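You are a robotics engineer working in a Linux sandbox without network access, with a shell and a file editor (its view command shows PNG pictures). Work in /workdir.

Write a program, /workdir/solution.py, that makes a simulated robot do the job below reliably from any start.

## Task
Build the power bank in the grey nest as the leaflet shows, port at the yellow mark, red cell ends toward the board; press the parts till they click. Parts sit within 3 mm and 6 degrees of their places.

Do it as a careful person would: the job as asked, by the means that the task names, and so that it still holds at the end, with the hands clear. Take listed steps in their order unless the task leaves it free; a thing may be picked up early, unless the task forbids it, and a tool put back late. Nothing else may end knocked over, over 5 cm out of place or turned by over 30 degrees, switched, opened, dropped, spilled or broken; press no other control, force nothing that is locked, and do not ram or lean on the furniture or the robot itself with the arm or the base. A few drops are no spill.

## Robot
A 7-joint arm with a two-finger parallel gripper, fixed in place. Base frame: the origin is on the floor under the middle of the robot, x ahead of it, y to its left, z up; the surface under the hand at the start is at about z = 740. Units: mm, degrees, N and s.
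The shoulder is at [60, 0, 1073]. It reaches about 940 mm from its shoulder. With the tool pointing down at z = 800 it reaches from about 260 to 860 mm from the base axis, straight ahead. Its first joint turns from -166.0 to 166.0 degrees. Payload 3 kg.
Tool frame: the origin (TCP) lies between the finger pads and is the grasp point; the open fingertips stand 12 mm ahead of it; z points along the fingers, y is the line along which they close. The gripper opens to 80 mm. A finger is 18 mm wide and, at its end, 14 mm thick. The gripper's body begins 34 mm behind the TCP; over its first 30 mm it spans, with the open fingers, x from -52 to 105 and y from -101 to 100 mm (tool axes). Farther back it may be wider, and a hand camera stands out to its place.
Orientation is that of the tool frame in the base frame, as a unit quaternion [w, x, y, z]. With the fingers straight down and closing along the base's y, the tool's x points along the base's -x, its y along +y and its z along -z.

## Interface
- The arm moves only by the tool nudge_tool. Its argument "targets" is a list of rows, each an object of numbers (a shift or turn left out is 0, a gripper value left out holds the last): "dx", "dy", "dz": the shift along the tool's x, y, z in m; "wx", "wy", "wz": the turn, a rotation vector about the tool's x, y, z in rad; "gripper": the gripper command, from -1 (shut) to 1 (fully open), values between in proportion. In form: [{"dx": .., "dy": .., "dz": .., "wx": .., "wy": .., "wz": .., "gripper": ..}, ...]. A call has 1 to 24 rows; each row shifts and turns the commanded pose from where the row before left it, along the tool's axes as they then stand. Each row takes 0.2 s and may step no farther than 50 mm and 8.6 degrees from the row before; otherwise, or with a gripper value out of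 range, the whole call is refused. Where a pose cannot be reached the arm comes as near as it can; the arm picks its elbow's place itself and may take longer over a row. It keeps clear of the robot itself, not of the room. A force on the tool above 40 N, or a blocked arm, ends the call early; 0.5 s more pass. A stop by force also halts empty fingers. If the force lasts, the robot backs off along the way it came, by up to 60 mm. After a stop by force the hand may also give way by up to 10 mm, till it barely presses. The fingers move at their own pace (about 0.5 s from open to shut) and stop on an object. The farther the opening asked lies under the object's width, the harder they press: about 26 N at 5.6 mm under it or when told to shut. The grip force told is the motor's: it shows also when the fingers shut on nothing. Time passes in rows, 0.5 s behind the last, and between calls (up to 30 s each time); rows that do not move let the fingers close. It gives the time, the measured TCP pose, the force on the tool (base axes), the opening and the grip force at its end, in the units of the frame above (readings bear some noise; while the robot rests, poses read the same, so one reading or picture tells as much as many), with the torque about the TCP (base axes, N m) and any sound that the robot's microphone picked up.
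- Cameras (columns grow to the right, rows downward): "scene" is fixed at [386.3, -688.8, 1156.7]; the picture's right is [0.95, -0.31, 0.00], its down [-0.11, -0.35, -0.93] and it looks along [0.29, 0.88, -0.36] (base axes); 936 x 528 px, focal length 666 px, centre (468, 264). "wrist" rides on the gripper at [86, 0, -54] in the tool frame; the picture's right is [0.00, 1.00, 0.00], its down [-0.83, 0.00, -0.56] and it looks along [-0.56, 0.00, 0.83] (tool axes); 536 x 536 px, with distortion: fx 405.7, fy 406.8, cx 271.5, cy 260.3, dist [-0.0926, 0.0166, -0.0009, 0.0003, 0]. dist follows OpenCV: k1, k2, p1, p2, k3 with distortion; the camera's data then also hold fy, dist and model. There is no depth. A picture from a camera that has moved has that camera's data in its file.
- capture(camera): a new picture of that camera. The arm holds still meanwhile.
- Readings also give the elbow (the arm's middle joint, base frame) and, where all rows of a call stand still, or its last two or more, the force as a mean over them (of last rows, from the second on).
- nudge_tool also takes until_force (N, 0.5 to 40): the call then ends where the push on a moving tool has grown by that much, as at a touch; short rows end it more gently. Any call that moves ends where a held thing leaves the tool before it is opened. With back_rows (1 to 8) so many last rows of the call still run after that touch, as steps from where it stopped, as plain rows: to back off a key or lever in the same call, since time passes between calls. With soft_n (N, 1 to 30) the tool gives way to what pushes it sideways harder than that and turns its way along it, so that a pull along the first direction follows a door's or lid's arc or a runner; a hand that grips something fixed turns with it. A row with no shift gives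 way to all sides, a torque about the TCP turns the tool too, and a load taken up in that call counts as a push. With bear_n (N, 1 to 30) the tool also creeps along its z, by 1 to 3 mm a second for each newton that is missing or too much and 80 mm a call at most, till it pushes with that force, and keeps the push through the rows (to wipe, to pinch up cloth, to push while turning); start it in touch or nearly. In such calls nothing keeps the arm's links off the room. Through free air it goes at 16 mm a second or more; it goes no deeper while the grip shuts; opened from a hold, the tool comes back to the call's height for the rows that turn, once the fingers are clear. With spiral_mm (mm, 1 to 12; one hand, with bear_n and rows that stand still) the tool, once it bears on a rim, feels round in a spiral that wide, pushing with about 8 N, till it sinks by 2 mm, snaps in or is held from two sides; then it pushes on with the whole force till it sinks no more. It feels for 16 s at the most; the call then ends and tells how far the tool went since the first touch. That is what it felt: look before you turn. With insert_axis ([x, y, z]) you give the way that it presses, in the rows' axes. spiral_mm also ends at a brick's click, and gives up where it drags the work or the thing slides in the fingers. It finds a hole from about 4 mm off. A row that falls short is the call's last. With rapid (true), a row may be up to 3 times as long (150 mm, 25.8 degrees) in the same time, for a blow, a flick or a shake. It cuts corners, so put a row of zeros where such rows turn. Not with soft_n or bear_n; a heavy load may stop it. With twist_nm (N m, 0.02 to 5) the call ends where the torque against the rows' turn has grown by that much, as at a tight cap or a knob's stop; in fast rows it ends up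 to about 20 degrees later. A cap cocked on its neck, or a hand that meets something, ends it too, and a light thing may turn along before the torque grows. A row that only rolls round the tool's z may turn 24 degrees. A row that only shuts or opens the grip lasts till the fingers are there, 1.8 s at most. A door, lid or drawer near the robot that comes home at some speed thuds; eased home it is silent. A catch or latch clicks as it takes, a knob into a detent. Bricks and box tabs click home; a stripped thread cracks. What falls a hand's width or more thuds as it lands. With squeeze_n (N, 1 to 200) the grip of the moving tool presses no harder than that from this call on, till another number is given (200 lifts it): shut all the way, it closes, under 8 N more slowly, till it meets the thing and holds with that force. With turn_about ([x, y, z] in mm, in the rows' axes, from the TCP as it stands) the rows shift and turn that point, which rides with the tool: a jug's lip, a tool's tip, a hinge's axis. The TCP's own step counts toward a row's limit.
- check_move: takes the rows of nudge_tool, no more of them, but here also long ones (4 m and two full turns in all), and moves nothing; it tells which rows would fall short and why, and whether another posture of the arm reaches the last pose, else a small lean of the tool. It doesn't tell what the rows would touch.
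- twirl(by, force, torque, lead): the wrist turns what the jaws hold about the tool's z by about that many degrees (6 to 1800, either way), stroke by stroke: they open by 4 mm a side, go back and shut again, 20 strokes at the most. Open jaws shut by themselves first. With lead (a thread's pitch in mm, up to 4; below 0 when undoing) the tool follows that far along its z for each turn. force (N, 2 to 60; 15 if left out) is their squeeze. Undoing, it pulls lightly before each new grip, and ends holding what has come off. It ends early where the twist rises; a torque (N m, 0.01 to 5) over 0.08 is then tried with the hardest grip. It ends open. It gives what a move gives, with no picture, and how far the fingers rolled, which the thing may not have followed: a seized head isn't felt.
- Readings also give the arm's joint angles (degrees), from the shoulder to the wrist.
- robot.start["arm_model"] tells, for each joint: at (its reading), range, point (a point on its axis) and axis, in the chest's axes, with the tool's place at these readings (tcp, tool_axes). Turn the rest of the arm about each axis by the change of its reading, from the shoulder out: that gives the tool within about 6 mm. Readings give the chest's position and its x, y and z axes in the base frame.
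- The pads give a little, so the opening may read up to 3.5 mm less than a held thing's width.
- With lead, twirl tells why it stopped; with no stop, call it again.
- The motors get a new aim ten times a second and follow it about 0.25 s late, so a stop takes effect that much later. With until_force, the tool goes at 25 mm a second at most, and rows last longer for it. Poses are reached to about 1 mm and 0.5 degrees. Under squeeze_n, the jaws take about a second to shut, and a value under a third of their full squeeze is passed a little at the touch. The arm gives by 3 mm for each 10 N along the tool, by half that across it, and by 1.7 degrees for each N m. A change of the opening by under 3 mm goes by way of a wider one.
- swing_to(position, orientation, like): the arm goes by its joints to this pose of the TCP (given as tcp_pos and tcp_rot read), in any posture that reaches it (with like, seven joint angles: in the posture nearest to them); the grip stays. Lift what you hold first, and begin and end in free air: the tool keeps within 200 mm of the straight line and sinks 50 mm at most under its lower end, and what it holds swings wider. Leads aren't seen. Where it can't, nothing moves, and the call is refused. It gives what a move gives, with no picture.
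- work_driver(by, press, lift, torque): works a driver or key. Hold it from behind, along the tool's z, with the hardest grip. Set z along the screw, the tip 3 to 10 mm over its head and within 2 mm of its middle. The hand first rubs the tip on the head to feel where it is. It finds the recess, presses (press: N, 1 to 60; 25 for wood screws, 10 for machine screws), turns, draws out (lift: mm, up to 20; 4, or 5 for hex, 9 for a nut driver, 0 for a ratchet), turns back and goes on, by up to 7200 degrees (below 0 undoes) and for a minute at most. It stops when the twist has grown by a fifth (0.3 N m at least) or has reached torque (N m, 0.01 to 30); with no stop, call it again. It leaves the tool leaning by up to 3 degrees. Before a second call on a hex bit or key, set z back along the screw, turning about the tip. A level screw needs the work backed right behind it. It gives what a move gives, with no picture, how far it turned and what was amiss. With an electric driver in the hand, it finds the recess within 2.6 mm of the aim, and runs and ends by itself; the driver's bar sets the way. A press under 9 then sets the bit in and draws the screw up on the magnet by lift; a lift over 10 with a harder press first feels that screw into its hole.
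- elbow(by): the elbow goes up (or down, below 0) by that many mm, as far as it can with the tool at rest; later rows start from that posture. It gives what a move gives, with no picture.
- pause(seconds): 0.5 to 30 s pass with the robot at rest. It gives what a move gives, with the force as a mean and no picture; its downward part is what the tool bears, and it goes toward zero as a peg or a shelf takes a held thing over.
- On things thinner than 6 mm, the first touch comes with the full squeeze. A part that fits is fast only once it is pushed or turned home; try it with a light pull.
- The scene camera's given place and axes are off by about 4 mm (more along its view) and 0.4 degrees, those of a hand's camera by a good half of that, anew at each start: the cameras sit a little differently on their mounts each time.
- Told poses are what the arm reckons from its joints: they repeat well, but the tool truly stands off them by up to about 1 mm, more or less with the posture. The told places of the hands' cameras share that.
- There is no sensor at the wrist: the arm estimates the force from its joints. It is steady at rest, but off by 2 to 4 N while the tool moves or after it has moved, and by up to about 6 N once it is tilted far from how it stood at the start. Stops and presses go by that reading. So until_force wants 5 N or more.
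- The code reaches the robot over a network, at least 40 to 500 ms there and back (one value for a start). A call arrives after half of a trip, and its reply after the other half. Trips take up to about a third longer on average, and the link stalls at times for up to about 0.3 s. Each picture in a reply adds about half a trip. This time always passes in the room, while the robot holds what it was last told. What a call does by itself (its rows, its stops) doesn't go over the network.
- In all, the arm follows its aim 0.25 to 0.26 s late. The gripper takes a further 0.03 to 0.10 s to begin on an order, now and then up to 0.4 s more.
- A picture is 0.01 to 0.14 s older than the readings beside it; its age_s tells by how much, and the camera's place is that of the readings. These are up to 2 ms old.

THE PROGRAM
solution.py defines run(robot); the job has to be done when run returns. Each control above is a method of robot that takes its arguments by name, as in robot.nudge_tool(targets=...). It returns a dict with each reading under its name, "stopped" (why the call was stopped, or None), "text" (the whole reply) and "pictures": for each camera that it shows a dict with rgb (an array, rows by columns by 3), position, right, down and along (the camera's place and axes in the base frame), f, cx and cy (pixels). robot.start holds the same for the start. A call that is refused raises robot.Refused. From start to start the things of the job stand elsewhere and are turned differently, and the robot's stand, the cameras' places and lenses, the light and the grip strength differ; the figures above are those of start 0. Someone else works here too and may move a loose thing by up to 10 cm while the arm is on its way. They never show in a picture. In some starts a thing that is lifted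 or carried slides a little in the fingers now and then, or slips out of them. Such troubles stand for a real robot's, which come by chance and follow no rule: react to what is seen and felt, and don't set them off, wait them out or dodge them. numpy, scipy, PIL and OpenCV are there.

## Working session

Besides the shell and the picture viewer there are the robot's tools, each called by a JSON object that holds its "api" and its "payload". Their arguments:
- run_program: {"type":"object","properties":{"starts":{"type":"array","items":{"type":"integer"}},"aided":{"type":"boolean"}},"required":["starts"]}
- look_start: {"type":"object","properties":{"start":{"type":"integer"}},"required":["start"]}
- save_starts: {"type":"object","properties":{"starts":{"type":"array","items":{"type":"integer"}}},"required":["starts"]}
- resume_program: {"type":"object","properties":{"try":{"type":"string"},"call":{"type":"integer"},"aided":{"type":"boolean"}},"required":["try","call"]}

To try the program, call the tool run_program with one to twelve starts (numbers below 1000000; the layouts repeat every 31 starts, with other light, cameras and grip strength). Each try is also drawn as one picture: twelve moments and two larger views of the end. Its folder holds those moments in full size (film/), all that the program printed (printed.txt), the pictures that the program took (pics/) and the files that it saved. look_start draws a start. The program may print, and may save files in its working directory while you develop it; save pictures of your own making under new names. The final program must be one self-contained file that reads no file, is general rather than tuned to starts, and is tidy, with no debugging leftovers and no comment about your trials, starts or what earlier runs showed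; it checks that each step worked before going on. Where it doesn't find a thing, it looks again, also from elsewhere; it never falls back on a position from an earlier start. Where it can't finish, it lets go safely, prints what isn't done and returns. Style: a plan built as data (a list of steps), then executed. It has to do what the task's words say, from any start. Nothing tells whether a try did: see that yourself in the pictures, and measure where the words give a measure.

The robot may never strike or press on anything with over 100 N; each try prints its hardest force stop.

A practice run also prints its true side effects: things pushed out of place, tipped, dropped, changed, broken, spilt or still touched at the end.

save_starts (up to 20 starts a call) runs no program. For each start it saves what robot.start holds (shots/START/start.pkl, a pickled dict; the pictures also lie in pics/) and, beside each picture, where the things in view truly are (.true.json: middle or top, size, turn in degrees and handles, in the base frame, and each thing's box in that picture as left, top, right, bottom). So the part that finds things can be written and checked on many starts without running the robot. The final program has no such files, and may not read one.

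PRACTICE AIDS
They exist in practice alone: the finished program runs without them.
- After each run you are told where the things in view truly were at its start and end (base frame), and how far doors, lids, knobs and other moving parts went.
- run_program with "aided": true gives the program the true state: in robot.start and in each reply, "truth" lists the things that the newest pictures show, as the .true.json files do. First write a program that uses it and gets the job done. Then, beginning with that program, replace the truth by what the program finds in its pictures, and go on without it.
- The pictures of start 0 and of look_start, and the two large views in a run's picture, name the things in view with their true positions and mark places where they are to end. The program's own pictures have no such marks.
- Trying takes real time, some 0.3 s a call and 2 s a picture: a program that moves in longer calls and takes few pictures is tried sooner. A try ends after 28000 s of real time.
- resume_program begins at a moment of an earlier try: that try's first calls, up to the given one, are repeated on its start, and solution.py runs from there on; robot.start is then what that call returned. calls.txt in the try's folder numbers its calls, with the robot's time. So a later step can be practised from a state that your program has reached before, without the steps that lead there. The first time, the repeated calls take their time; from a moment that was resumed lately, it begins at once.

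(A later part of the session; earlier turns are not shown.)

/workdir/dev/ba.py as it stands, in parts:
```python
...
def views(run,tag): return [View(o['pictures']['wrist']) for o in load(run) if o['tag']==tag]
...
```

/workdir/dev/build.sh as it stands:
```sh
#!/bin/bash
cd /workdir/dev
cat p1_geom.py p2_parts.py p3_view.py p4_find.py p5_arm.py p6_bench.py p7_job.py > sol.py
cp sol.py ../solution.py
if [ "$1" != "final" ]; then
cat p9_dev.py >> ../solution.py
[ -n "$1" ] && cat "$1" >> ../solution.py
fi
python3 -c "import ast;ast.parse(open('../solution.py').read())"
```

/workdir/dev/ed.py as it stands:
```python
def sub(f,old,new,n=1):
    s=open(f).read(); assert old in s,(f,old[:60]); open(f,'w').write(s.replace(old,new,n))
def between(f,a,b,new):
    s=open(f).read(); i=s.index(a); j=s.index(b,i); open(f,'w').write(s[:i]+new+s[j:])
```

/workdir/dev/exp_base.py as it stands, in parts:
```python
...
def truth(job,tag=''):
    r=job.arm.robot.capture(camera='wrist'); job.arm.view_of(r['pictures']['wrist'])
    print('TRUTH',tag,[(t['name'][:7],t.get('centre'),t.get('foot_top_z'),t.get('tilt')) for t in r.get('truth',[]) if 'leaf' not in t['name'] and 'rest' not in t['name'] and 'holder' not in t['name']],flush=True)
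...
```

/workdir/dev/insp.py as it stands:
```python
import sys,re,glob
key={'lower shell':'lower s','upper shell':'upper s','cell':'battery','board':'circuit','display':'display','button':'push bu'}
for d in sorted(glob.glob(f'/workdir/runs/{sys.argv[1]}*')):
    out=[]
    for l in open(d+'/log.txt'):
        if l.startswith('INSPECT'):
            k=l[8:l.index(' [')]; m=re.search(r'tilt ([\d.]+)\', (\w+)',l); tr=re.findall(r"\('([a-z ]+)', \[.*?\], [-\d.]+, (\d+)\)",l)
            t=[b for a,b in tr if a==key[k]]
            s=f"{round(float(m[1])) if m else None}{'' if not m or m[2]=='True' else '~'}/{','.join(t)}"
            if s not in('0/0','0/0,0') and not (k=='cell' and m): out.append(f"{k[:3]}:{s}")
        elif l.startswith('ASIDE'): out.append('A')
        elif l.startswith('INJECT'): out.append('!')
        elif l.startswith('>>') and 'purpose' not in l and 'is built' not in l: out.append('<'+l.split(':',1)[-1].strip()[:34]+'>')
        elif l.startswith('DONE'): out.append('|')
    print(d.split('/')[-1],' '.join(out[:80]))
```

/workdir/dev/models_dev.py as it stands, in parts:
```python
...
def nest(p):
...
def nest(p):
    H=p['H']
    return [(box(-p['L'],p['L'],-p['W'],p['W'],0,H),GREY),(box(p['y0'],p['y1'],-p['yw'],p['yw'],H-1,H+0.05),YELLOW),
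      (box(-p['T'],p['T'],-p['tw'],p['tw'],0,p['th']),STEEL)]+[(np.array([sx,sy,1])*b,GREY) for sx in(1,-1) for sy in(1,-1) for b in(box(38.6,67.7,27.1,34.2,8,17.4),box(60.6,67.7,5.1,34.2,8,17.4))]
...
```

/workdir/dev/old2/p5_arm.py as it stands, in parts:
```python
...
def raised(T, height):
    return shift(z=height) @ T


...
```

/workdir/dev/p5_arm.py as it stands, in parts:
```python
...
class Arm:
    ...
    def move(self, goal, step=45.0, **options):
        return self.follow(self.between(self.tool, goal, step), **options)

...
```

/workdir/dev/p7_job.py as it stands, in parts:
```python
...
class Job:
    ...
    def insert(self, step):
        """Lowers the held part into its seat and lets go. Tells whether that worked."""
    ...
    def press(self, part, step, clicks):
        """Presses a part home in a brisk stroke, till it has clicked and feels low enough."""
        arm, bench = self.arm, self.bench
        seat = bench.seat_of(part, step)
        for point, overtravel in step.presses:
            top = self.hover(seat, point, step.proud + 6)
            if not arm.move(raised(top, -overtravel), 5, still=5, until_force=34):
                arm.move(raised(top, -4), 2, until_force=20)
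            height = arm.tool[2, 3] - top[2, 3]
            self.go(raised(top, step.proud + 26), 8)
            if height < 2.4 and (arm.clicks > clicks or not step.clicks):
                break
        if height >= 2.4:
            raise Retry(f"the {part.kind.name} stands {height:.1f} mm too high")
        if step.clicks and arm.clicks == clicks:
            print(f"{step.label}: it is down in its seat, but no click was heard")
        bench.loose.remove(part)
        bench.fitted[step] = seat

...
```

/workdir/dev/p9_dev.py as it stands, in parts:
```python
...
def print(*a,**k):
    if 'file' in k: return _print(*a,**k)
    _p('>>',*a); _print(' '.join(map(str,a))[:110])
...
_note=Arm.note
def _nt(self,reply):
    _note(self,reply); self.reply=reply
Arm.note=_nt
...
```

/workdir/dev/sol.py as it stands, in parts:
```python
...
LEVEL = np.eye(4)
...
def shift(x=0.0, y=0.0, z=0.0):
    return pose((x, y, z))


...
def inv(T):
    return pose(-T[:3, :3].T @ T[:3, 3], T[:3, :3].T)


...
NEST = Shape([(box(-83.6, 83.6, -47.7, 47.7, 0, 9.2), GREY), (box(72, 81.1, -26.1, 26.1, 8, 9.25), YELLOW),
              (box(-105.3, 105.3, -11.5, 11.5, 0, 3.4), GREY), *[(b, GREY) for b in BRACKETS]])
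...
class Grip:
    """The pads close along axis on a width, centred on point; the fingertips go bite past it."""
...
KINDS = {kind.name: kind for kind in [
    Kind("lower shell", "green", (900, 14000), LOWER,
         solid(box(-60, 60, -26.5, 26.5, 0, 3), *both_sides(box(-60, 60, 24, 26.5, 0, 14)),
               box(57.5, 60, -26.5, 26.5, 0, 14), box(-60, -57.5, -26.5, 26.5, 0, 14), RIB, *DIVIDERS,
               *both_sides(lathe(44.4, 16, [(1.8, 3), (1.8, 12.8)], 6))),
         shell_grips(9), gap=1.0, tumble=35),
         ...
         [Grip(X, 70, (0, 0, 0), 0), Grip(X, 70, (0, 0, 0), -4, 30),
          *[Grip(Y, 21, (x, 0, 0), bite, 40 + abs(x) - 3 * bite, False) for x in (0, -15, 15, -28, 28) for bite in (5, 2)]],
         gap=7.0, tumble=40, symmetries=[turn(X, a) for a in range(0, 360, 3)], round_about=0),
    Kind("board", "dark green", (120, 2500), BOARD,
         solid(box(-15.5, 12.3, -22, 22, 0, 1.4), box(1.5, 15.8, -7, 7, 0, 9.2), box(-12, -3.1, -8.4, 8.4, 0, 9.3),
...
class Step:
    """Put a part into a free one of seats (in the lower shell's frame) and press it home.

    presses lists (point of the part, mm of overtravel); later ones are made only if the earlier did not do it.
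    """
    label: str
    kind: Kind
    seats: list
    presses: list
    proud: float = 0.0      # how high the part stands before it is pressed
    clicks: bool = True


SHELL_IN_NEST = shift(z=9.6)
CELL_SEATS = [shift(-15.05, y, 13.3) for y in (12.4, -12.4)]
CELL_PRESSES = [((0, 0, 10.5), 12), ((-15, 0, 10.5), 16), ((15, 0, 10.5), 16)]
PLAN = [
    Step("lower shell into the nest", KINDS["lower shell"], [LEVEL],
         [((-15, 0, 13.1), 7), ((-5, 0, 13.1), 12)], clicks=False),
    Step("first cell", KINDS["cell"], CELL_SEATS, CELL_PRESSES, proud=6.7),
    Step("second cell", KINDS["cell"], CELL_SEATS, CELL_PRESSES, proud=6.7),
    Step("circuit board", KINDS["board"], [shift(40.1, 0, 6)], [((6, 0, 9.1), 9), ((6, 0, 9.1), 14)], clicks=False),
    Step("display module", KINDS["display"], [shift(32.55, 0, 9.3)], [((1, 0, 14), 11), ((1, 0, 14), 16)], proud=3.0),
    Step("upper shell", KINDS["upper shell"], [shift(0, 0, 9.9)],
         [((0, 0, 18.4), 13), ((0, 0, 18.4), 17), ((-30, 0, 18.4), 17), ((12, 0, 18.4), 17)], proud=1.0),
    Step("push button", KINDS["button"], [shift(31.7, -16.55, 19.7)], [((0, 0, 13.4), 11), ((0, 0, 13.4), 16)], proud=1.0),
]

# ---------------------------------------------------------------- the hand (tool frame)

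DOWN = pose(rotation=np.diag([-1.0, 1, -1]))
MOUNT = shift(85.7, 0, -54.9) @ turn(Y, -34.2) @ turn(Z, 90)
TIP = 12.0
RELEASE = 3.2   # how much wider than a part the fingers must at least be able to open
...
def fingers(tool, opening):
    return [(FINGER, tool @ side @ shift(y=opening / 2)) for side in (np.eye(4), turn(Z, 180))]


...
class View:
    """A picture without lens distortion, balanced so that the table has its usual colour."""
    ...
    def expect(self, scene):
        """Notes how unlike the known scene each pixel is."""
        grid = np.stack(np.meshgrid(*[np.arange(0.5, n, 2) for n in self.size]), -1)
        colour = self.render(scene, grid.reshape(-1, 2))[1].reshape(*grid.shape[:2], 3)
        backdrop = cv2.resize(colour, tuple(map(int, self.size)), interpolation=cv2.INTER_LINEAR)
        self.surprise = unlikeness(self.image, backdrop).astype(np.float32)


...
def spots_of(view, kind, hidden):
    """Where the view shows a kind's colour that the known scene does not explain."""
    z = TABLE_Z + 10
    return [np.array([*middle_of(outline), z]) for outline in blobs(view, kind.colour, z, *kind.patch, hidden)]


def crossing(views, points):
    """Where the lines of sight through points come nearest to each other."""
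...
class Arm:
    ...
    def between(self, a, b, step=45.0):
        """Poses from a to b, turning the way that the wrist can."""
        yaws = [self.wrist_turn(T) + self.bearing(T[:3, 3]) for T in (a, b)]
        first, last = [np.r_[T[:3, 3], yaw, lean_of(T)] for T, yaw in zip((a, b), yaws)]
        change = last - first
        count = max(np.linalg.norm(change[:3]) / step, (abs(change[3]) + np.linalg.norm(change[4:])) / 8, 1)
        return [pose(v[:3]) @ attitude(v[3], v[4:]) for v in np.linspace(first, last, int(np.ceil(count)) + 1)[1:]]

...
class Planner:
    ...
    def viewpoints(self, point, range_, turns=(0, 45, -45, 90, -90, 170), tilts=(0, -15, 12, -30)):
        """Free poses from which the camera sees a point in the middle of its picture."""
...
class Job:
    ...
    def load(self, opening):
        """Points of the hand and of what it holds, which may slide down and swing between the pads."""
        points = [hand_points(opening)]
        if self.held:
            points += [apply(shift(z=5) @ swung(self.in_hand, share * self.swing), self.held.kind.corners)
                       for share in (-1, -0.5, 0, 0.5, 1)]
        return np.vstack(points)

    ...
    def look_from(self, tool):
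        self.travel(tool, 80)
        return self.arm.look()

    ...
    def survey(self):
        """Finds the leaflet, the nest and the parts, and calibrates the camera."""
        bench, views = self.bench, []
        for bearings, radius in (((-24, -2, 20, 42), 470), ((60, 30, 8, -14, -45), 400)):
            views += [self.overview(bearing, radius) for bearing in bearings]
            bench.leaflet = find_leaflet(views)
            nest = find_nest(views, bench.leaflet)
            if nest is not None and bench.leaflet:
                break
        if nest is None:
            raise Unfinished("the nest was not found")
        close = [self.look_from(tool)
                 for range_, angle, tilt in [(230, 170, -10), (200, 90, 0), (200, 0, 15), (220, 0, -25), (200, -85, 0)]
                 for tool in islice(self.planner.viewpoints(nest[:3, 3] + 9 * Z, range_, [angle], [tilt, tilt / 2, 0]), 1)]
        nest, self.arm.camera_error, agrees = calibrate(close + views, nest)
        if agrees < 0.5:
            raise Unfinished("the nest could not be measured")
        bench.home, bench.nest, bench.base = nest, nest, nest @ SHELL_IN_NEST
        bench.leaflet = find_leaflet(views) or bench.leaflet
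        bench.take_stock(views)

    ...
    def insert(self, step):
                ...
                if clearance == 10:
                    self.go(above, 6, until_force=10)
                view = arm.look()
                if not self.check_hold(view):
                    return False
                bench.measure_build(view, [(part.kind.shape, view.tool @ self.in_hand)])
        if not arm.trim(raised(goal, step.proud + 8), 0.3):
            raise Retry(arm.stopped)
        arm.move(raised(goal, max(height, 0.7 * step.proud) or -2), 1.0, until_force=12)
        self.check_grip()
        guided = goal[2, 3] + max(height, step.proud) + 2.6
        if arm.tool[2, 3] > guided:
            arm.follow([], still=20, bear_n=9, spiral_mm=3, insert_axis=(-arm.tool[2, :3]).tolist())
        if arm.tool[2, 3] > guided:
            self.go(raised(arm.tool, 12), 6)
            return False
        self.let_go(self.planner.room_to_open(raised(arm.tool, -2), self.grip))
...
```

View /workdir/dev/a.png

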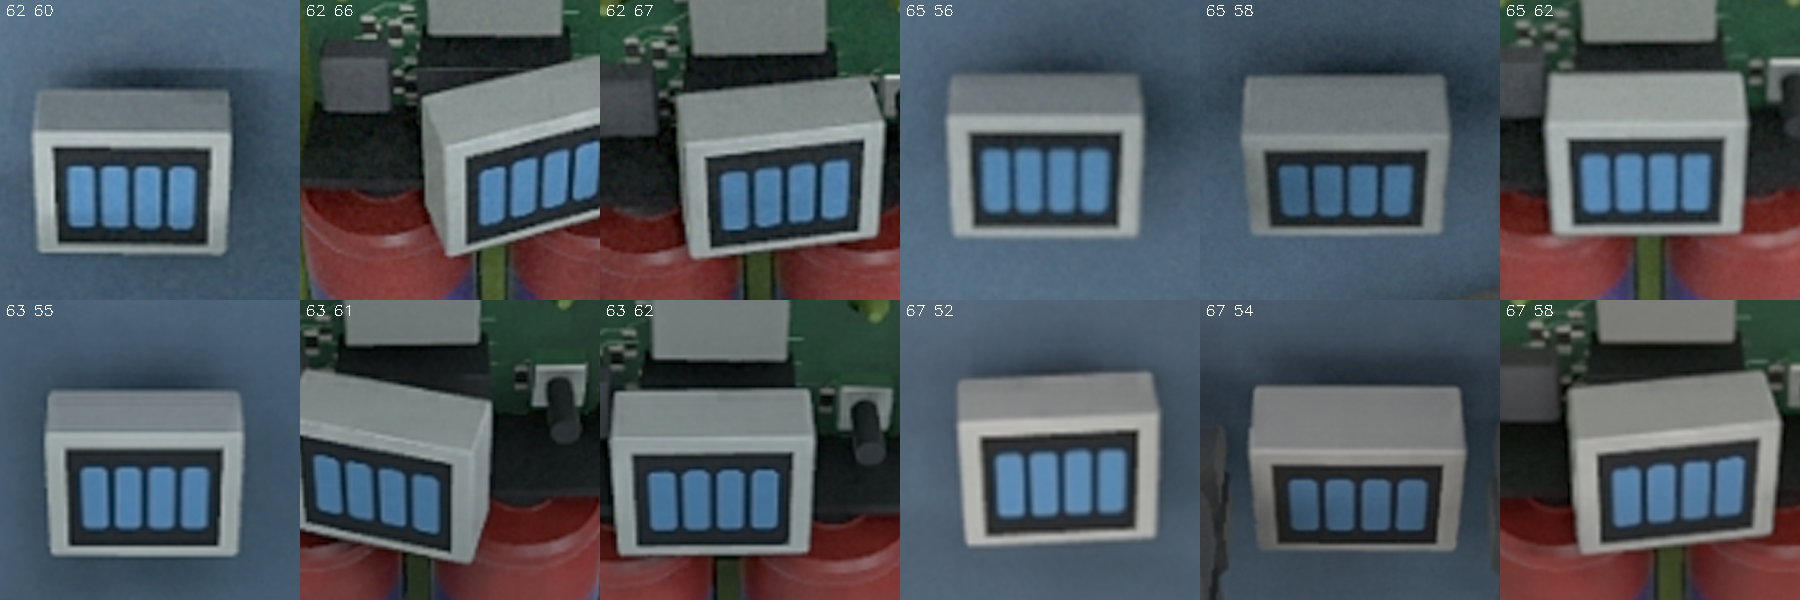

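```bash
cd /workdir; for d in runs/02[6-9]_* runs/03[0-2]_* runs/037_* runs/042_*; do echo -n "${d:5}:"; grep -E "fit (insert|settle) display" $d/log.txt | awk '{printf " %s", $NF}'; echo -n "; "; done; echo; grep -c " settle n" runs/042_*/log.txt; grep -hE "fit settle" runs/042_*/log.txt | awk '{k=$3; t[k]=t[k]" "$NF} END{for(k in t) print k,t[k]}'
```

```text
026_start18: 1.2; 026_start33: 0.9; 026_start35: 20.8 1.4; 026_start40:; 026_start47:; 027_start33: 1.9; 027_start36:; 027_start40: 0.0; 027_start47: 0.6; 028_start0:; 029_start36: 4.7; 029_start37: 3.3; 029_start38:; 029_start39: 0.6; 029_start41: 0.9; 029_start42: 0.7; 030_start43: 14.2 0.3; 030_start44: 3.3 1.7; 030_start45: 10.7 0.3; 030_start46: 6.6; 031_start48: 1.4; 031_start49: 0.4; 031_start50: 7.8; 031_start51:; 031_start52: 0.8; 031_start53: 0.7; 032_start51: 0.7; 032_start54: 1.2; 032_start55: 8.9; 032_start56: 0.5; 032_start57: 2.0; 032_start58: 1.0; 032_start60: 3.2; 032_start61: 8.7; 037_start44: 0.4; 037_start50: 0.7; 037_start51: 26.6; 037_start54: 4.0; 037_start57: 0.6; 037_start61: 0.5; 042_start51: 3.2; 042_start62: 19.9 8.8; 042_start63: 15.5 2.3; 042_start64: 11.1 13.8; 042_start65: 1.7; 042_start66: 10.3 6.0; 042_start67: 9.1; 042_start68: 1.0; 
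runs/042_start51/log.txt:0
runs/042_start62/log.txt:2
runs/042_start63/log.txt:2
runs/042_start64/log.txt:2
runs/042_start65/log.txt:0
runs/042_start66/log.txt:2
runs/042_start67/log.txt:0
runs/042_start68/log.txt:0
display  3.2 19.9 8.8 15.5 2.3 11.1 13.8 1.7 10.3 6.0 9.1 1.0
board  1.0 0.4 0.1 0.4 0.5 0.4 0.6 1.0
cell  11.5 38.8 0.9 1.4 1.3 0.5 1.4 1.2 3.3 2.7 1.2 2.4 2.0 12.9 0.6 39.5
lower  0.1 0.2 0.2 0.3 0.2 0.1 0.2 0.7
upper  0.2 0.2 0.3 0.3 0.0 0.5 0.3 0.8
button  1.8 0.6 1.1 1.1 1.1 1.0 0.6 0.2
```

```bash
cd /workdir/dev; python3 - <<'E'
from ed import *
sub('p7_job.py','max(height, 0.7 * step.proud) or -2)','max(height, step.aim) if height else step.aim)')
between('p2_parts.py','''    proud: float = 0.0''','''# ---------------------------------------------------------------- the hand''','''    proud: float = 0.0      # how high the part stands before it is pressed
    aim: float = -2.0       # the height toward which the hand lowers it
    clicks: bool = True


SHELL_IN_NEST = shift(z=9.6)
CELL_SEATS = [shift(-15.05, y, 13.3) for y in (12.4, -12.4)]
CELL_PRESSES = [((0, 0, 10.5), 12), ((-15, 0, 10.5), 16), ((15, 0, 10.5), 16)]
PLAN = [
    Step("lower shell into the nest", KINDS["lower shell"], [LEVEL],
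         [((-15, 0, 13.1), 7), ((-5, 0, 13.1), 12)], clicks=False),
    Step("first cell", KINDS["cell"], CELL_SEATS, CELL_PRESSES, proud=6.7, aim=4.7),
    Step("second cell", KINDS["cell"], CELL_SEATS, CELL_PRESSES, proud=6.7, aim=4.7),
    Step("circuit board", KINDS["board"], [shift(40.1, 0, 6)],
         [((6, 0, 9.1), 9), ((6, 0, 9.1), 14)], clicks=False),
    Step("display module", KINDS["display"], [shift(32.55, 0, 9.3)],
         [((1, 0, 14), 11), ((1, 0, 14), 16)], proud=3.0, aim=0.3),
    Step("upper shell", KINDS["upper shell"], [shift(0, 0, 9.9)],
         [((0, 0, 18.4), 13), ((0, 0, 18.4), 17), ((-30, 0, 18.4), 17), ((12, 0, 18.4), 17)], proud=1.0, aim=0.7),
    Step("push button", KINDS["button"], [shift(31.7, -16.55, 19.7)],
         [((0, 0, 13.4), 11), ((0, 0, 13.4), 16)], proud=1.0, aim=0.7),
]

''')
E
./build.sh; awk 'length>120{print FILENAME": "FNR": "length}' p[1-7]*.py; python3 -m pyflakes sol.py 2>&1 | head; cd ..; for d in runs/042_*; do echo -n "${d:5}: "; grep -E " press n.*34}" $d/log.txt | sed -E 's/.*F \[[^,]*, [^,]*, ([^]]*)\].*/\1/' | tr '\n' ' '; echo; done; grep -h "!!" runs/042_*/log.txt | cut -c1-90 | sort | uniq -c
```

```text
p2_parts.py: 111: 124
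p7_job.py: 80: 123
python3.13: No module named pyflakes
042_start51: 15.5 21.5 21.9 17.7 18.5 25.4 23.6 
042_start62: 17.2 24.0 24.5 20.2 22.9 27.0 22.1 
042_start63: 16.3 21.7 21.3 15.1 20.3 25.5 23.3 
042_start64: 21.0 21.7 24.8 19.2 19.7 26.3 23.9 
042_start65: 17.0 21.0 22.4 17.7 20.8 25.5 21.9 
042_start66: 14.3 21.7 22.2 19.3 20.0 23.3 21.9 
042_start67: 12.0 20.6 23.1 17.7 19.3 24.4 23.8 
042_start68: 14.1 18.5 20.2 17.7 22.2 25.1 21.6 
      1   !! None stopped in row 11: the force on the tool changed by as much as was asked; the co
      2   !! None stopped in row 13: the force on the tool changed by as much as was asked; the co
      1   !! None stopped in row 14: the force on the tool changed by as much as was asked; the co
      1   !! None stopped in row 15: the force on the tool changed by as much as was asked; the co
      1   !! None stopped in row 3: the held thing left the tool; the commanded pose is now the me
     40   !! snap None
```

```bash
cd /workdir/dev; python3 - <<'E'
from ed import *
sub('p2_parts.py','''          *[Grip(Y, 21, (x, 0, 0), bite, 40 + abs(x) - 3 * bite, False) for x in (0, -15, 15, -28, 28) for bite in (5, 2)]],
''','''          *[Grip(Y, 21, (x, 0, 0), bite, 40 + abs(x) - 3 * bite, False)
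            for x in (0, -15, 15, -28, 28) for bite in (5, 2)]],
''')
between('p7_job.py','''        close = [self.look_from(tool)''','''        nest, self.arm.camera_error''','''        middle = nest[:3, 3] + 9 * Z
        close = [self.look_from(tool)
                 for range_, angle, tilt in [(230, 170, -10), (200, 90, 0), (200, 0, 15), (220, 0, -25), (200, -85, 0)]
                 for tool in islice(self.planner.viewpoints(middle, range_, [angle], [tilt, tilt / 2, 0]), 1)]
''')
E
./build.sh; awk 'length>120{print FILENAME": "FNR": "length}' p[1-7]*.py
python3 - <<'E'
import ast,collections
src=open('/workdir/dev/sol.py').read(); t=ast.parse(src)
loads=collections.Counter()
for n in ast.walk(t):
    if isinstance(n,ast.Name) and isinstance(n.ctx,ast.Load): loads[n.id]+=1
    if isinstance(n,ast.Attribute) and isinstance(n.ctx,ast.Load): loads[n.attr]+=1
for n in ast.walk(t):
    if isinstance(n,(ast.FunctionDef,ast.ClassDef)) and not loads[n.name] and not n.name.startswith('__'): print('def',n.name)
    if isinstance(n,ast.Name) and isinstance(n.ctx,ast.Store) and not loads[n.id] and n.id!='_': print('name',n.id,n.lineno)
    if isinstance(n,ast.Attribute) and isinstance(n.ctx,ast.Store) and not loads[n.attr]: print('attr',n.attr,n.lineno)
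    if isinstance(n,ast.alias) and not loads[n.asname or n.name]: print('import',n.name)
for f in ast.walk(t):
    if isinstance(f,ast.FunctionDef):
        l={n.id for n in ast.walk(f) if isinstance(n,ast.Name) and isinstance(n.ctx,ast.Load)}
        s={n.id for n in ast.walk(f) if isinstance(n,ast.Name) and isinstance(n.ctx,ast.Store)}|{a.arg for a in f.args.args}
        if s-l-{'_','self'}: print(f.name,s-l-{'_','self'})
E
grep -n "\.force\b" sol.py; grep -n "#" sol.py | grep -v "# ---" | cut -c1-150; wc sol.py
```

```text
def run
attr force 827
827:        self.opening, self.force = reply["opening"], np.array(reply["force"])
178:# Each has z = 0 at its foot (the cell at its axis) and x toward its port end or red end.
255:    patch: tuple                    # range of the area that shows its colour, in square mm
257:    solids: list                    # what the fingers must keep off
259:    gap: float                      # how far above its seat it is already guided
260:    tumble: float                   # how far it may be tilted after a fall
262:    rests: tuple = (LEVEL,)         # how it can lie on the table, the handiest first
263:    round_about: int = -1           # number of the axis about which it is round
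325:    proud: float = 0.0      # how high the part stands before it is pressed
326:    aim: float = -2.0       # the height toward which the hand lowers it
353:RELEASE = 3.2   # how much wider than a part the fingers must at least be able to open
354:FINGER_END = box(-5, 5, 3, 12, TIP - 1, TIP + 8)     # the space just ahead of a fingertip
713:    agrees: float = 0.0     # share of its edges seen when it was found
930:        self.home = self.nest = None    # the nest as first measured, and as the arm finds it now
931:        self.base = None                # the frame of the lower shell in the nest
933:        self.loose = []                 # parts
934:        self.fitted = {}                # the seat of each step that is done
935:        self.snags = []                 # where the fingertips have met something unseen
1036:    tool: np.ndarray    # in the part's frame
1037:    opening: float      # on the way in
1233:        self.as_gripped = self.in_hand = None   # the held part's pose in the tool, at first and now
1234:        self.seen_gripped = 0.0                 # share of its edges seen at first
1235:        self.swing = 0.0                        # by how much it may have swung unseen
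1236:        self.trail = []     # places where the part in work has last been
 1622  9727 79590 sol.py
```

{"api": "run_program", "payload": {"starts": [69,70,71,72,73,74,75,76,77,78], "aided": true}}

```text
start 69: the program ran to its end; ended at 450 s after 255 calls; force stops 0; side effects: none; picture: runs/043_start69/film.png
truly, at the start (base frame, mm): lower shell middle [577.0, 343.0, 749.0], turned 67.0 degrees; circuit board middle [545.0, 214.0, 746.0], turned -160.0 degrees; battery cell middle [723.0, 327.0, 750.0], turned -165.0 degrees; battery cell middle [807.0, 472.0, 751.0], turned 114.0 degrees; display module middle [620.0, 25.0, 747.0], turned 171.0 degrees; upper shell middle [754.0, -151.0, 749.0], turned 173.0 degrees; push button middle [731.0, -7.0, 747.0], turned 171.0 degrees; cell rest middle [661.0, 468.0, 743.0], turned -74.0 degrees
truly, at the end (base frame, mm): lower shell middle [680.0, 190.0, 759.0], turned -90.0 degrees; display module middle [680.0, 157.0, 766.0], turned -90.0 degrees; upper shell middle [680.0, 190.0, 769.0], turned -90.0 degrees; push button middle [664.0, 158.0, 776.0], turned -142.0 degrees; small parts holder middle [640.0, -110.0, 744.0], turned -90.0 degrees; cell rest middle [661.0, 468.0, 743.0], turned -74.0 degrees; power bank leaflet middle [953.0, 201.0, 873.0], turned -92.0 degrees
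The power bank is built.

start 70: the program ran to its end; ended at 474 s after 266 calls; force stops 0; side effects: none; picture: runs/043_start70/film.png
truly, at the start (base frame, mm): lower shell middle [489.0, 332.0, 749.0], turned -21.0 degrees; circuit board middle [541.0, 80.0, 746.0], turned 80.0 degrees; battery cell middle [628.0, 279.0, 750.0], turned 176.0 degrees; battery cell middle [767.0, 274.0, 750.0], turned 133.0 degrees; display module middle [787.0, 117.0, 747.0], turned 169.0 degrees; upper shell middle [840.0, -172.0, 749.0], turned 10.0 degrees; push button middle [789.0, -56.0, 747.0], turned 85.0 degrees
truly, at the end (base frame, mm): lower shell middle [680.0, 140.0, 759.0], turned -90.0 degrees; display module middle [681.0, 107.0, 766.0], turned -90.0 degrees; upper shell middle [681.0, 140.0, 769.0], turned -90.0 degrees; push button middle [664.0, 108.0, 776.0], turned 143.0 degrees; small parts holder middle [640.0, -160.0, 744.0], turned -90.0 degrees; cell rest middle [755.0, 360.0, 743.0], turned -90.0 degrees; power bank leaflet middle [957.0, 224.0, 873.0], turned -92.0 degrees
lower shell into the nest: the lower shell is no longer where it was
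The power bank is built.

start 71: the program ran to its end; ended at 621 s after 306 calls; force stops 1, the hardest at 40 N; side effects: none; picture: runs/043_start71/film.png
truly, at the start (base frame, mm): lower shell middle [494.0, -136.0, 749.0], turned 108.0 degrees; circuit board middle [592.0, -279.0, 746.0], turned 5.0 degrees; battery cell middle [815.0, 165.0, 750.0], turned 175.0 degrees; battery cell middle [752.0, 13.0, 754.0], turned -78.0 degrees; display module middle [594.0, -366.0, 747.0], turned -66.0 degrees; upper shell middle [769.0, -278.0, 749.0], turned -125.0 degrees; push button middle [865.0, -346.0, 747.0], turned -171.0 degrees; cell rest middle [729.0, 8.0, 743.0], turned -78.0 degrees
truly, at the end (base frame, mm): lower shell middle [680.0, -161.0, 759.0], turned -90.0 degrees; display module middle [680.0, -193.0, 766.0], turned 90.0 degrees; upper shell middle [680.0, -161.0, 769.0], turned -90.0 degrees; push button middle [664.0, -192.0, 776.0], turned 175.0 degrees; cell rest middle [729.0, 8.0, 743.0], turned -78.0 degrees; power bank leaflet middle [953.0, -88.0, 873.0], turned -87.0 degrees; small parts holder middle [640.0, -460.0, 744.0], turned -90.0 degrees
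The power bank is built.

start 72: the program ran to its end; ended at 475 s after 256 calls; force stops 0; side effects: none; picture: runs/043_start72/film.png
truly, at the start (base frame, mm): lower shell middle [667.0, 498.0, 749.0], turned -71.0 degrees; circuit board middle [614.0, 85.0, 746.0], turned -167.0 degrees; battery cell middle [688.0, 296.0, 750.0], turned 24.0 degrees; battery cell middle [810.0, 324.0, 750.0], turned 176.0 degrees; display module middle [677.0, -30.0, 747.0], turned -84.0 degrees; upper shell middle [582.0, 191.0, 749.0], turned -24.0 degrees; push button middle [812.0, -233.0, 747.0], turned 146.0 degrees
truly, at the end (base frame, mm): lower shell middle [730.0, 190.0, 759.0], turned -90.0 degrees; display module middle [731.0, 157.0, 766.0], turned -90.0 degrees; upper shell middle [730.0, 190.0, 769.0], turned -90.0 degrees; push button middle [714.0, 158.0, 776.0], turned -155.0 degrees; small parts holder middle [690.0, -110.0, 744.0], turned -90.0 degrees; cell rest middle [805.0, 410.0, 743.0], turned -90.0 degrees; power bank leaflet middle [1000.0, 300.0, 873.0], turned -83.0 degrees
upper shell: the upper shell is no longer where it was
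The power bank is built.

start 73: the program ran to its end; ended at 691 s after 414 calls; force stops 0; side effects: none; picture: runs/043_start73/film.png
truly, at the start (base frame, mm): lower shell middle [532.0, 426.0, 749.0], turned 38.0 degrees; circuit board middle [549.0, 209.0, 746.0], turned -138.0 degrees; battery cell middle [583.0, 309.0, 750.0], turned -17.0 degrees; battery cell middle [779.0, 194.0, 750.0], turned -107.0 degrees; display module middle [505.0, -30.0, 747.0], turned -96.0 degrees; upper shell middle [734.0, 22.0, 749.0], turned 45.0 degrees; push button middle [824.0, -23.0, 747.0], turned 101.0 degrees
truly, at the end (base frame, mm): lower shell middle [680.0, 190.0, 759.0], turned -90.0 degrees; display module middle [679.0, 157.0, 766.0], turned -89.0 degrees; upper shell middle [680.0, 190.0, 769.0], turned -90.0 degrees; push button middle [663.0, 158.0, 776.0], turned -94.0 degrees; small parts holder middle [640.0, -110.0, 744.0], turned -90.0 degrees; cell rest middle [755.0, 410.0, 743.0], turned -90.0 degrees; power bank leaflet middle [935.0, 244.0, 873.0], turned -95.0 degrees
second cell: stopped in row 3: the held thing left the tool; the commanded pose is now the measured one
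push button: stopped in row 15: the held thing left the tool; the commanded pose is now the measured one
push button: stopped in row 16: the held thing left the tool; the commanded pose is now the measured one
The power bank is built.

start 74: the program ran to its end; ended at 541 s after 323 calls; force stops 0; side effects: none; picture: runs/043_start74/film.png
truly, at the start (base frame, mm): lower shell middle [482.0, 184.0, 749.0], turned -47.0 degrees; circuit board middle [557.0, 75.0, 746.0], turned -53.0 degrees; battery cell middle [764.0, 204.0, 750.0], turned -27.0 degrees; battery cell middle [713.0, 507.0, 750.0], turned -124.0 degrees; display module middle [650.0, 4.0, 747.0], turned -152.0 degrees; upper shell middle [566.0, -52.0, 749.0], turned 80.0 degrees; push button middle [827.0, -74.0, 747.0], turned -4.0 degrees; small parts holder middle [640.0, -160.0, 744.0], turned -90.0 degrees
truly, at the end (base frame, mm): lower shell middle [680.0, 140.0, 759.0], turned -90.0 degrees; display module middle [680.0, 107.0, 766.0], turned -90.0 degrees; upper shell middle [680.0, 140.0, 769.0], turned -90.0 degrees; push button middle [664.0, 108.0, 776.0], turned 55.0 degrees; cell rest middle [790.0, 271.0, 743.0], turned -65.0 degrees; small parts holder middle [640.0, -160.0, 744.0], turned -90.0 degrees; power bank leaflet middle [982.0, 90.0, 873.0], turned -92.0 degrees
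The power bank is built.

start 75: the program ran to its end; ended at 514 s after 297 calls; force stops 0; side effects: none; picture: runs/043_start75/film.png
truly, at the start (base frame, mm): lower shell middle [561.0, 116.0, 749.0], turned -160.0 degrees; circuit board middle [788.0, -84.0, 746.0], turned 24.0 degrees; battery cell middle [816.0, 228.0, 750.0], turned 133.0 degrees; battery cell middle [674.0, 124.0, 750.0], turned -104.0 degrees; display module middle [547.0, -33.0, 747.0], turned 146.0 degrees; upper shell middle [589.0, -156.0, 749.0], turned 90.0 degrees; push button middle [479.0, -26.0, 747.0], turned -41.0 degrees
truly, at the end (base frame, mm): lower shell middle [680.0, -60.0, 759.0], turned -90.0 degrees; display module middle [680.0, -93.0, 766.0], turned -90.0 degrees; upper shell middle [680.0, -60.0, 769.0], turned -90.0 degrees; push button middle [663.0, -92.0, 776.0], turned -11.0 degrees; cell rest middle [755.0, 160.0, 743.0], turned -90.0 degrees; small parts holder middle [640.0, -360.0, 744.0], turned -90.0 degrees; power bank leaflet middle [946.0, -148.0, 873.0], turned -95.0 degrees
second cell: the cell is no longer where it was
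The power bank is built.

start 76: the program ran to its end; ended at 517 s after 294 calls; force stops 0; side effects: none; picture: runs/043_start76/film.png
truly, at the start (base frame, mm): lower shell middle [800.0, 187.0, 749.0], turned -88.0 degrees; circuit board middle [568.0, -64.0, 746.0], turned -23.0 degrees; battery cell middle [553.0, 326.0, 750.0], turned -22.0 degrees; battery cell middle [814.0, 298.0, 750.0], turned 13.0 degrees; display module middle [620.0, -57.0, 747.0], turned 93.0 degrees; upper shell middle [804.0, -120.0, 749.0], turned 77.0 degrees; push button middle [568.0, -117.0, 747.0], turned -66.0 degrees
truly, at the end (base frame, mm): lower shell middle [681.0, 140.0, 759.0], turned -90.0 degrees; display module middle [680.0, 107.0, 766.0], turned 90.0 degrees; upper shell middle [681.0, 140.0, 769.0], turned -90.0 degrees; push button middle [664.0, 108.0, 776.0], turned -7.0 degrees; small parts holder middle [640.0, -160.0, 744.0], turned -90.0 degrees; cell rest middle [755.0, 360.0, 743.0], turned -90.0 degrees; power bank leaflet middle [978.0, 139.0, 873.0], turned -90.0 degrees
The power bank is built.

start 77: the program ran to its end; ended at 511 s after 295 calls; force stops 0; side effects: none; picture: runs/043_start77/film.png
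truly, at the start (base frame, mm): lower shell middle [532.0, 143.0, 749.0], turned -148.0 degrees; circuit board middle [607.0, -65.0, 746.0], turned 44.0 degrees; battery cell middle [762.0, 220.0, 750.0], turned 108.0 degrees; battery cell middle [725.0, 302.0, 750.0], turned 171.0 degrees; display module middle [888.0, -110.0, 747.0], turned 115.0 degrees; upper shell middle [758.0, -86.0, 749.0], turned -139.0 degrees; push button middle [666.0, -17.0, 747.0], turned 131.0 degrees; small parts holder middle [640.0, -160.0, 744.0], turned -90.0 degrees
truly, at the end (base frame, mm): lower shell middle [680.0, 139.0, 759.0], turned -90.0 degrees; display module middle [681.0, 107.0, 766.0], turned 90.0 degrees; upper shell middle [681.0, 139.0, 769.0], turned -90.0 degrees; push button middle [664.0, 108.0, 776.0], turned -144.0 degrees; small parts holder middle [640.0, -160.0, 744.0], turned -90.0 degrees; cell rest middle [755.0, 360.0, 743.0], turned -90.0 degrees; power bank leaflet middle [975.0, 169.0, 873.0], turned -88.0 degrees
The power bank is built.

start 78: the program ran to its end; ended at 515 s after 269 calls; force stops 0; side effects: none; picture: runs/043_start78/film.png
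truly, at the start (base frame, mm): lower shell middle [545.0, 207.0, 749.0], turned -100.0 degrees; circuit board middle [571.0, 62.0, 746.0], turned -163.0 degrees; battery cell middle [676.0, 393.0, 754.0], turned -122.0 degrees; battery cell middle [714.0, 369.0, 754.0], turned -122.0 degrees; display module middle [528.0, -195.0, 747.0], turned -134.0 degrees; upper shell middle [780.0, -81.0, 749.0], turned -127.0 degrees; push button middle [615.0, 184.0, 747.0], turned 112.0 degrees
truly, at the end (base frame, mm): lower shell middle [681.0, 140.0, 759.0], turned -90.0 degrees; display module middle [681.0, 107.0, 766.0], turned -89.0 degrees; upper shell middle [681.0, 140.0, 769.0], turned -90.0 degrees; push button middle [664.0, 108.0, 776.0], turned -163.0 degrees; small parts holder middle [640.0, -160.0, 744.0], turned -90.0 degrees; cell rest middle [694.0, 380.0, 743.0], turned -122.0 degrees; power bank leaflet middle [975.0, 114.0, 873.0], turned -88.0 degrees
display module: the display is no longer where it was
The power bank is built.
```

```bash
cd /workdir; python3 dev/insp.py 043; grep -n -B4 -A5 "!! .*stopped.*40\|!! .*above" runs/043_start71/log.txt | cut -c1-250 | head -40; grep -hE "fit settle display" runs/043_*/log.txt | awk '{printf "%s ",$NF}'; echo; grep -c " settle n" runs/043_*/log.txt | tr '\n' ' '; grep -h "DONE push" runs/043_*/log.txt | tr '\n' ' '
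```

```text
043_start69 | | | boa:0~/0 | | | |
043_start70 <the lower shell is no longer where> | | | | | | |
043_start71 | | | | | | A but:72/72 A |
043_start72 | | | | | <the upper shell is no longer where> | |
043_start73 | | <stopped in row 3: the held thing l> | boa:None/0 | | A | <stopped in row 15: the held thing > but:180/180 <stopped in row 16: the held thing > but:72/72 A but:72/72 A but:72/72 A |
043_start74 | A | A cel:None/ | | | | |
043_start75 | | <the cell is no longer where it was> A | | | | |
043_start76 | | A | | | | |
043_start77 | cel:None/ | | | dis:None/ dis:None/ A | | but:4~/0 |
043_start78 | | | boa:None/0 | <the display is no longer where it > | | but:3~/0 |
248-  PIC 48 dbias [-0.04 -0.14  0.05]
249-    fit settle board pic 48 q 0.49 d [1.5, -0.44, -0.21, -0.84, 0.16, 1.45] -> [680.55, -201.56, 756.56] yaw -88.44 tilt 1.1
250-  t303.2 travel n24 at [679.0, -206.5, 794.4] err [-0.1, 0.5, 0.5, 0.2, 0.1, 0.2] F [-0.9, -0.5, -0.4] op 0.0  J [-5, 42, -14, 102, 16, 38, -118]
251-  t305.3 hover n3 at [678.7, -207.4, 783.9] err [-0.4, -0.4, -0.0, 0.2, 0.1, 0.2] F [-0.1, 0.1, 0.3] op 0.0 {'until_force': 10}
252:  !! None stopped in row 3: the force on the tool passed its limit at 40 N (the readings are from after the stop); the commanded pose is now the measured one
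253-  t306.6 press n3 at [678.9, -207.0, 778.0] err [-0.2, -0.0, 9.1, -0.5, -0.0, -0.3] F [0.7, 0.1, -0.7] op 0.0 {'until_force': 34}
254-  t308.6 press n3 at [680.1, -207.2, 778.1] err [1.0, -0.2, 4.2, -0.2, 0.1, -0.3] F [-0.8, -0.6, 6.2] op 0.0 {'until_force': 20}
255-  t310.7 press n4 at [678.3, -206.8, 799.6] err [-0.8, 0.2, -4.3, 0.2, 0.1, 0.2] F [-0.4, -0.1, 0.1] op 0.0 
256-DONE circuit board clicks 2 cpu 33
257-  t315.2 travel n15 at [658.5, -155.4, 853.6] err [-0.1, 0.2, 0.7, -0.0, -0.2, 0.3] F [0.2, -0.2, 0.0] op 79.9  J [20, 36, -36, 111, 30, 43, -20]
0.4 0.0 0.9 0.7 15.3 3.4 0.1 0.1 0.3 0.8 1.3 
runs/043_start69/log.txt:0 runs/043_start70/log.txt:0 runs/043_start71/log.txt:0 runs/043_start72/log.txt:0 runs/043_start73/log.txt:2 runs/043_start74/log.txt:0 runs/043_start75/log.txt:0 runs/043_start76/log.txt:0 runs/043_start77/log.txt:0 runs/043_start78/log.txt:0 DONE push button clicks 5 cpu 58 DONE push button clicks 5 cpu 74 DONE push button clicks 5 cpu 67 DONE push button clicks 5 cpu 66 DONE push button clicks 5 cpu 102 DONE push button clicks 5 cpu 69 DONE push button clicks 5 cpu 65 DONE push button clicks 5 cpu 65 DONE push button clicks 5 cpu 71 DONE push button clicks 5 cpu 69 
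```

```bash
cd /workdir; python3 - <<'E'
import sys; sys.path.insert(0,'dev')
from ed import *
sub('dev/p7_job.py','if not arm.move(raised(top, -overtravel), 5, still=5, until_force=34):','if not arm.move(raised(top, -overtravel), 5 if step.clicks else 1.5, still=5, until_force=34):')
sub('dev/p7_job.py','"""Presses a part home in a brisk stroke, till it has clicked and feels low enough."""','"""Presses a part home till it feels low enough; one that clicks gets a brisk stroke, to go right down."""')
sub('dev/p5_arm.py','''        self.opening, self.force = reply["opening"], np.array(reply["force"])
        self.stopped = reply["stopped"]
''','''        self.opening, self.stopped = reply["opening"], reply["stopped"]
''')
sub('dev/p9_dev.py',"_note(self,reply); self.reply=reply","_note(self,reply); self.reply=reply; self.force=np.array(reply['force'])")
E
for s in 73 78; do grep -B7 -A9 "INSPECT board.*None" runs/043_start$s/log.txt | grep -E "locate|INSPECT" | cut -c1-210; done; awk '/DONE circuit/{f=1} /DONE display/{f=0} f' runs/043_start77/log.txt | grep -E "INSPECT|PICKED|ASIDE" | cut -c1-200; grep -A9 SURVEY runs/043_start77/log.txt | cut -c1-120
```

```text
    locate board pics [47, 48] mid [531.0, 192.0, 784.0] n 72 flat True q 0.08 merit 3 [539.2, 201.5, 755.6] [542.38, 206.61, 755.7] yaw -60.27 tilt 89.8
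    locate board pics [47, 48] mid [531.0, 192.0, 784.0] n 396 flat False q 0.30 merit 113 [548.1, 210.0, 749.6] [546.82, 208.95, 743.72] yaw -140.72 tilt 16.7
INSPECT board [549. 210. 746.] None truth [('circuit', [549.0, 209.0, 746.0], -138.0, 0)]
    locate board pics [50, 51] mid [557.0, 198.0, 746.0] n 72 flat True q 0.86 merit 400 [549.0, 210.1, 747.3] [549.06, 210.17, 741.2] yaw -137.55 tilt 0.1
    locate board pics [50, 51] mid [557.0, 198.0, 746.0] n 396 flat False q 0.85 merit 397 [548.9, 210.1, 747.3] [549.06, 210.17, 741.22] yaw -137.57 tilt 0.2
INSPECT board [552. 195. 750.] ([549.0, 210.1, 747.3], '[549.06, 210.17, 741.2] yaw -137.55 tilt 0.1', True) truth [('circuit', [549.0, 209.0, 746.0], -138.0, 0)]
    locate board pics [40, 41] mid [550.0, 49.0, 782.0] n 72 flat True q 0.08 merit 5 [560.6, 56.7, 752.4] [565.68, 60.06, 752.53] yaw 89.49 tilt 90.3
    locate board pics [40, 41] mid [550.0, 49.0, 782.0] n 396 flat False q 0.16 merit 44 [569.3, 60.9, 752.1] [567.67, 59.13, 746.53] yaw -169.28 tilt 24.6
INSPECT board [572.  61. 746.] None truth [('circuit', [571.0, 62.0, 746.0], -163.0, 0)]
    locate board pics [43, 44] mid [574.0, 47.0, 746.0] n 72 flat True q 0.83 merit 356 [570.9, 61.5, 746.8] [571.04, 61.54, 740.7] yaw -163.01 tilt 0.2
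    locate board pics [43, 44] mid [574.0, 47.0, 746.0] n 396 flat False q 0.83 merit 356 [570.9, 61.5, 746.8] [571.04, 61.52, 740.73] yaw -163.03 tilt 0.3
INSPECT board [568.  46. 750.] ([570.9, 61.5, 746.8], '[571.04, 61.54, 740.7] yaw -163.01 tilt 0.2', True) truth [('circuit', [571.0, 62.0, 746.0], -163.0, 0)]
INSPECT display [ 639. -181.  750.] None truth [('small p', [640.0, -160.0, 744.0], -90.0, 0)]
INSPECT display [ 485. -590.  750.] None truth []
INSPECT display [ 892. -112.  750.] ([888.7, -110.1, 747.9], '[888.75, -110.07, 740.94] yaw 115.60 tilt 0.1', True) truth [('display', [888.0, -110.0, 747.0], 115.0, 0)]
PICKED display lean [  8.7 -18.1] turn 33 stretch 702 grip 16 (0, 0, 11) 2
ASIDE display module [ 749. -201.  761.] lean [  9. -18.] part [752.52, -198.36, 763.87] yaw 115.69 tilt 0.2
INSPECT display [ 754. -200.  750.] ([752.3, -198.9, 747.9], '[752.31, -198.91, 740.94] yaw 115.66 tilt 0.1', True) truth [('display', [751.0, -199.0, 747.0], 116.0, 0)]
PICKED display lean [0.1 0.4] turn 132 stretch 640 grip 20 (0, 0, 11) 2
SURVEY 
   upper shell [760.13, -86.23, 739.07] yaw -139.24 tilt 0.1 
   lower shell [533.75, 142.85, 740.09] yaw -148.12 tilt 0.2 
   cell [763.25, 220.39, 750.07] yaw 107.85 tilt 0.0 
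   cell [726.53, 302.59, 750.02] yaw 170.44 tilt 0.1 
   board [607.7, -64.93, 739.92] yaw 43.49 tilt 0.1 
   button [667.88, -16.57, 739.74] yaw 0.00 tilt 0.0 
   leaflet [('[885.87, 158.01, 740.0] yaw 1.61 tilt 0.0', array([  -6.5       , -202.11930446,    0.        ]), array([1
  t40.4 travel n13 at [509.9, 136.3, 856.2] err [-0.4, 0.6, -0.0, 0.1, 0.2, 0.1] F [-2.2, 0.1, 1.3] op 80.2  J [18, 10, 
  PIC 10 dbias [ 0.35 -0.   -0.39]
```

```bash
cd /workdir/dev; export OMP_NUM_THREADS=1 OPENBLAS_NUM_THREADS=1; ./build.sh; cat > x7.py <<'E'
import pickle,glob,re,sys
from sol import *
key={'lower shell':'lower shell','upper shell':'upper shell','cell':'battery cell','board':'circuit board','display':'display module','button':'push button'}
for d in sorted(sum([glob.glob(f'/workdir/runs/{p}*') for p in sys.argv[1:]],[])):
    try: P,L=pickle.load(open(d+'/dev.pkl','rb')); _,C=pickle.load(open(d+'/truth.pkl','rb'))
    except Exception: continue
    log=open(d+'/log.txt').read()
    for c in C:
        n=c['pic']
        if f'pics [{n-1}, {n}]' not in log: continue
        kind=KINDS[c['kind']]; spot=c['spot']; scenery=[(NEST,c['nest'])]+[(KINDS[a].shape,T) for a,T in c['parts']]
        tr=[t for t in c['truth'] if t['name']==key[kind.name] and np.linalg.norm(np.array(t['centre'])-spot)<50]
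        if not tr or kind.name not in ('board','display','button'): continue
        t=np.array(tr[0]['centre']); views=[];pts=[]
        for k in (n-1,n):
            v=View(P[k][0]); v.camera=v.told@P[k][2]; v.hand=fingers(v.told@inv(MOUNT),P[k][1]); v.expect(scenery); views.append(v)
            near=[s for s in spots_of(v,kind,[]) if np.linalg.norm(s-spot)<45]; pts.append(min(near,key=lambda s:np.linalg.norm(s-spot),default=spot))
        a=crossing(views,pts); b=np.mean(pts,0)
        ea,eb=np.linalg.norm((a-t)[:2]),np.linalg.norm((b-t)[:2])
        if max(ea,eb)>6: print(d[-11:],kind.name,n,'z',t[2],'tilt',tr[0]['tilt'],'cross %.0f z%.0f mean %.0f'%(ea,a[2],eb),'found',c['found'] is not None)
E
python3 x7.py 042 043 > c1.txt & python3 x7.py 032 037 029 > c2.txt; wait; cat c1.txt c2.txt
```

```text
042_start51 board 55 z 746.0 tilt 0 cross 1 z741 mean 6 found True
042_start62 board 49 z 746.0 tilt 0 cross 15 z749 mean 14 found True
042_start63 board 41 z 746.0 tilt 0 cross 25 z781 mean 6 found False
042_start63 board 44 z 746.0 tilt 0 cross 15 z745 mean 15 found True
042_start65 board 45 z 746.0 tilt 0 cross 16 z741 mean 12 found True
042_start66 board 49 z 746.0 tilt 0 cross 24 z780 mean 5 found True
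042_start68 board 52 z 746.0 tilt 0 cross 12 z745 mean 10 found True
043_start69 board 41 z 746.0 tilt 0 cross 23 z780 mean 5 found True
043_start70 board 45 z 746.0 tilt 0 cross 1 z741 mean 6 found True
043_start71 board 41 z 746.0 tilt 0 cross 2 z742 mean 7 found True
043_start72 board 41 z 746.0 tilt 0 cross 14 z743 mean 13 found True
043_start73 board 48 z 746.0 tilt 0 cross 25 z784 mean 5 found False
043_start73 board 51 z 746.0 tilt 0 cross 14 z746 mean 14 found True
043_start75 board 53 z 746.0 tilt 0 cross 2 z743 mean 7 found True
043_start76 board 49 z 746.0 tilt 0 cross 3 z741 mean 8 found True
043_start78 board 41 z 746.0 tilt 0 cross 25 z782 mean 5 found False
043_start78 board 44 z 746.0 tilt 0 cross 15 z746 mean 16 found True
029_start36 board 59 z 770.0 tilt 0 cross 10 z772 mean 7 found True
029_start36 board 67 z 746.0 tilt 0 cross 13 z742 mean 9 found True
029_start36 board 77 z 746.0 tilt 0 cross 15 z745 mean 18 found True
029_start36 display 97 z 766.0 tilt 5 cross 2 z770 mean 14 found True
029_start36 display 108 z 770.0 tilt 31 cross 4 z775 mean 14 found True
029_start37 board 73 z 746.0 tilt 0 cross 22 z720 mean 6 found True
029_start37 board 80 z 770.0 tilt 0 cross 23 z736 mean 13 found True
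029_start37 display 96 z 765.0 tilt 2 cross 4 z772 mean 10 found True
029_start38 board 56 z 746.0 tilt 0 cross 15 z742 mean 13 found True
029_start38 board 63 z 752.0 tilt 16 cross 12 z759 mean 16 found True
029_start38 display 79 z 769.0 tilt 88 cross 3 z775 mean 14 found True
029_start39 board 64 z 746.0 tilt 0 cross 1 z741 mean 6 found True
029_start39 board 71 z 772.0 tilt 7 cross 15 z757 mean 19 found True
029_start39 display 87 z 760.0 tilt 90 cross 2 z767 mean 12 found True
029_start41 board 85 z 746.0 tilt 0 cross 23 z781 mean 4 found False
029_start41 board 88 z 746.0 tilt 0 cross 15 z747 mean 16 found True
029_start41 board 95 z 770.0 tilt 0 cross 21 z735 mean 12 found True
029_start42 board 63 z 746.0 tilt 0 cross 27 z783 mean 7 found False
029_start42 board 66 z 746.0 tilt 0 cross 14 z745 mean 16 found True
029_start42 board 73 z 746.0 tilt 0 cross 14 z746 mean 15 found True
032_start51 board 41 z 746.0 tilt 0 cross 7 z757 mean 5 found True
032_start54 board 41 z 746.0 tilt 0 cross 2 z742 mean 6 found True
032_start55 board 41 z 746.0 tilt 0 cross 15 z741 mean 12 found True
032_start58 board 50 z 746.0 tilt 0 cross 18 z726 mean 3 found True
032_start60 board 49 z 746.0 tilt 0 cross 24 z782 mean 5 found True
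032_start60 display 69 z 771.0 tilt 5 cross 1 z774 mean 15 found True
032_start61 board 41 z 746.0 tilt 0 cross 17 z742 mean 13 found True
037_start44 board 41 z 746.0 tilt 0 cross 3 z742 mean 7 found True
037_start51 board 55 z 746.0 tilt 0 cross 1 z742 mean 6 found True
037_start51 display 75 z 770.0 tilt 29 cross 2 z774 mean 13 found True
037_start51 display 83 z 750.0 tilt 0 cross 8 z762 mean 1 found False
037_start51 display 86 z 750.0 tilt 0 cross 7 z761 mean 2 found False
037_start51 display 88 z 750.0 tilt 0 cross 10 z748 mean 11 found False
037_start54 board 57 z 746.0 tilt 0 cross 2 z742 mean 7 found True
037_start61 board 41 z 746.0 tilt 0 cross 16 z743 mean 14 found True
037_start61 board 51 z 746.0 tilt 0 cross 16 z743 mean 12 found True
```

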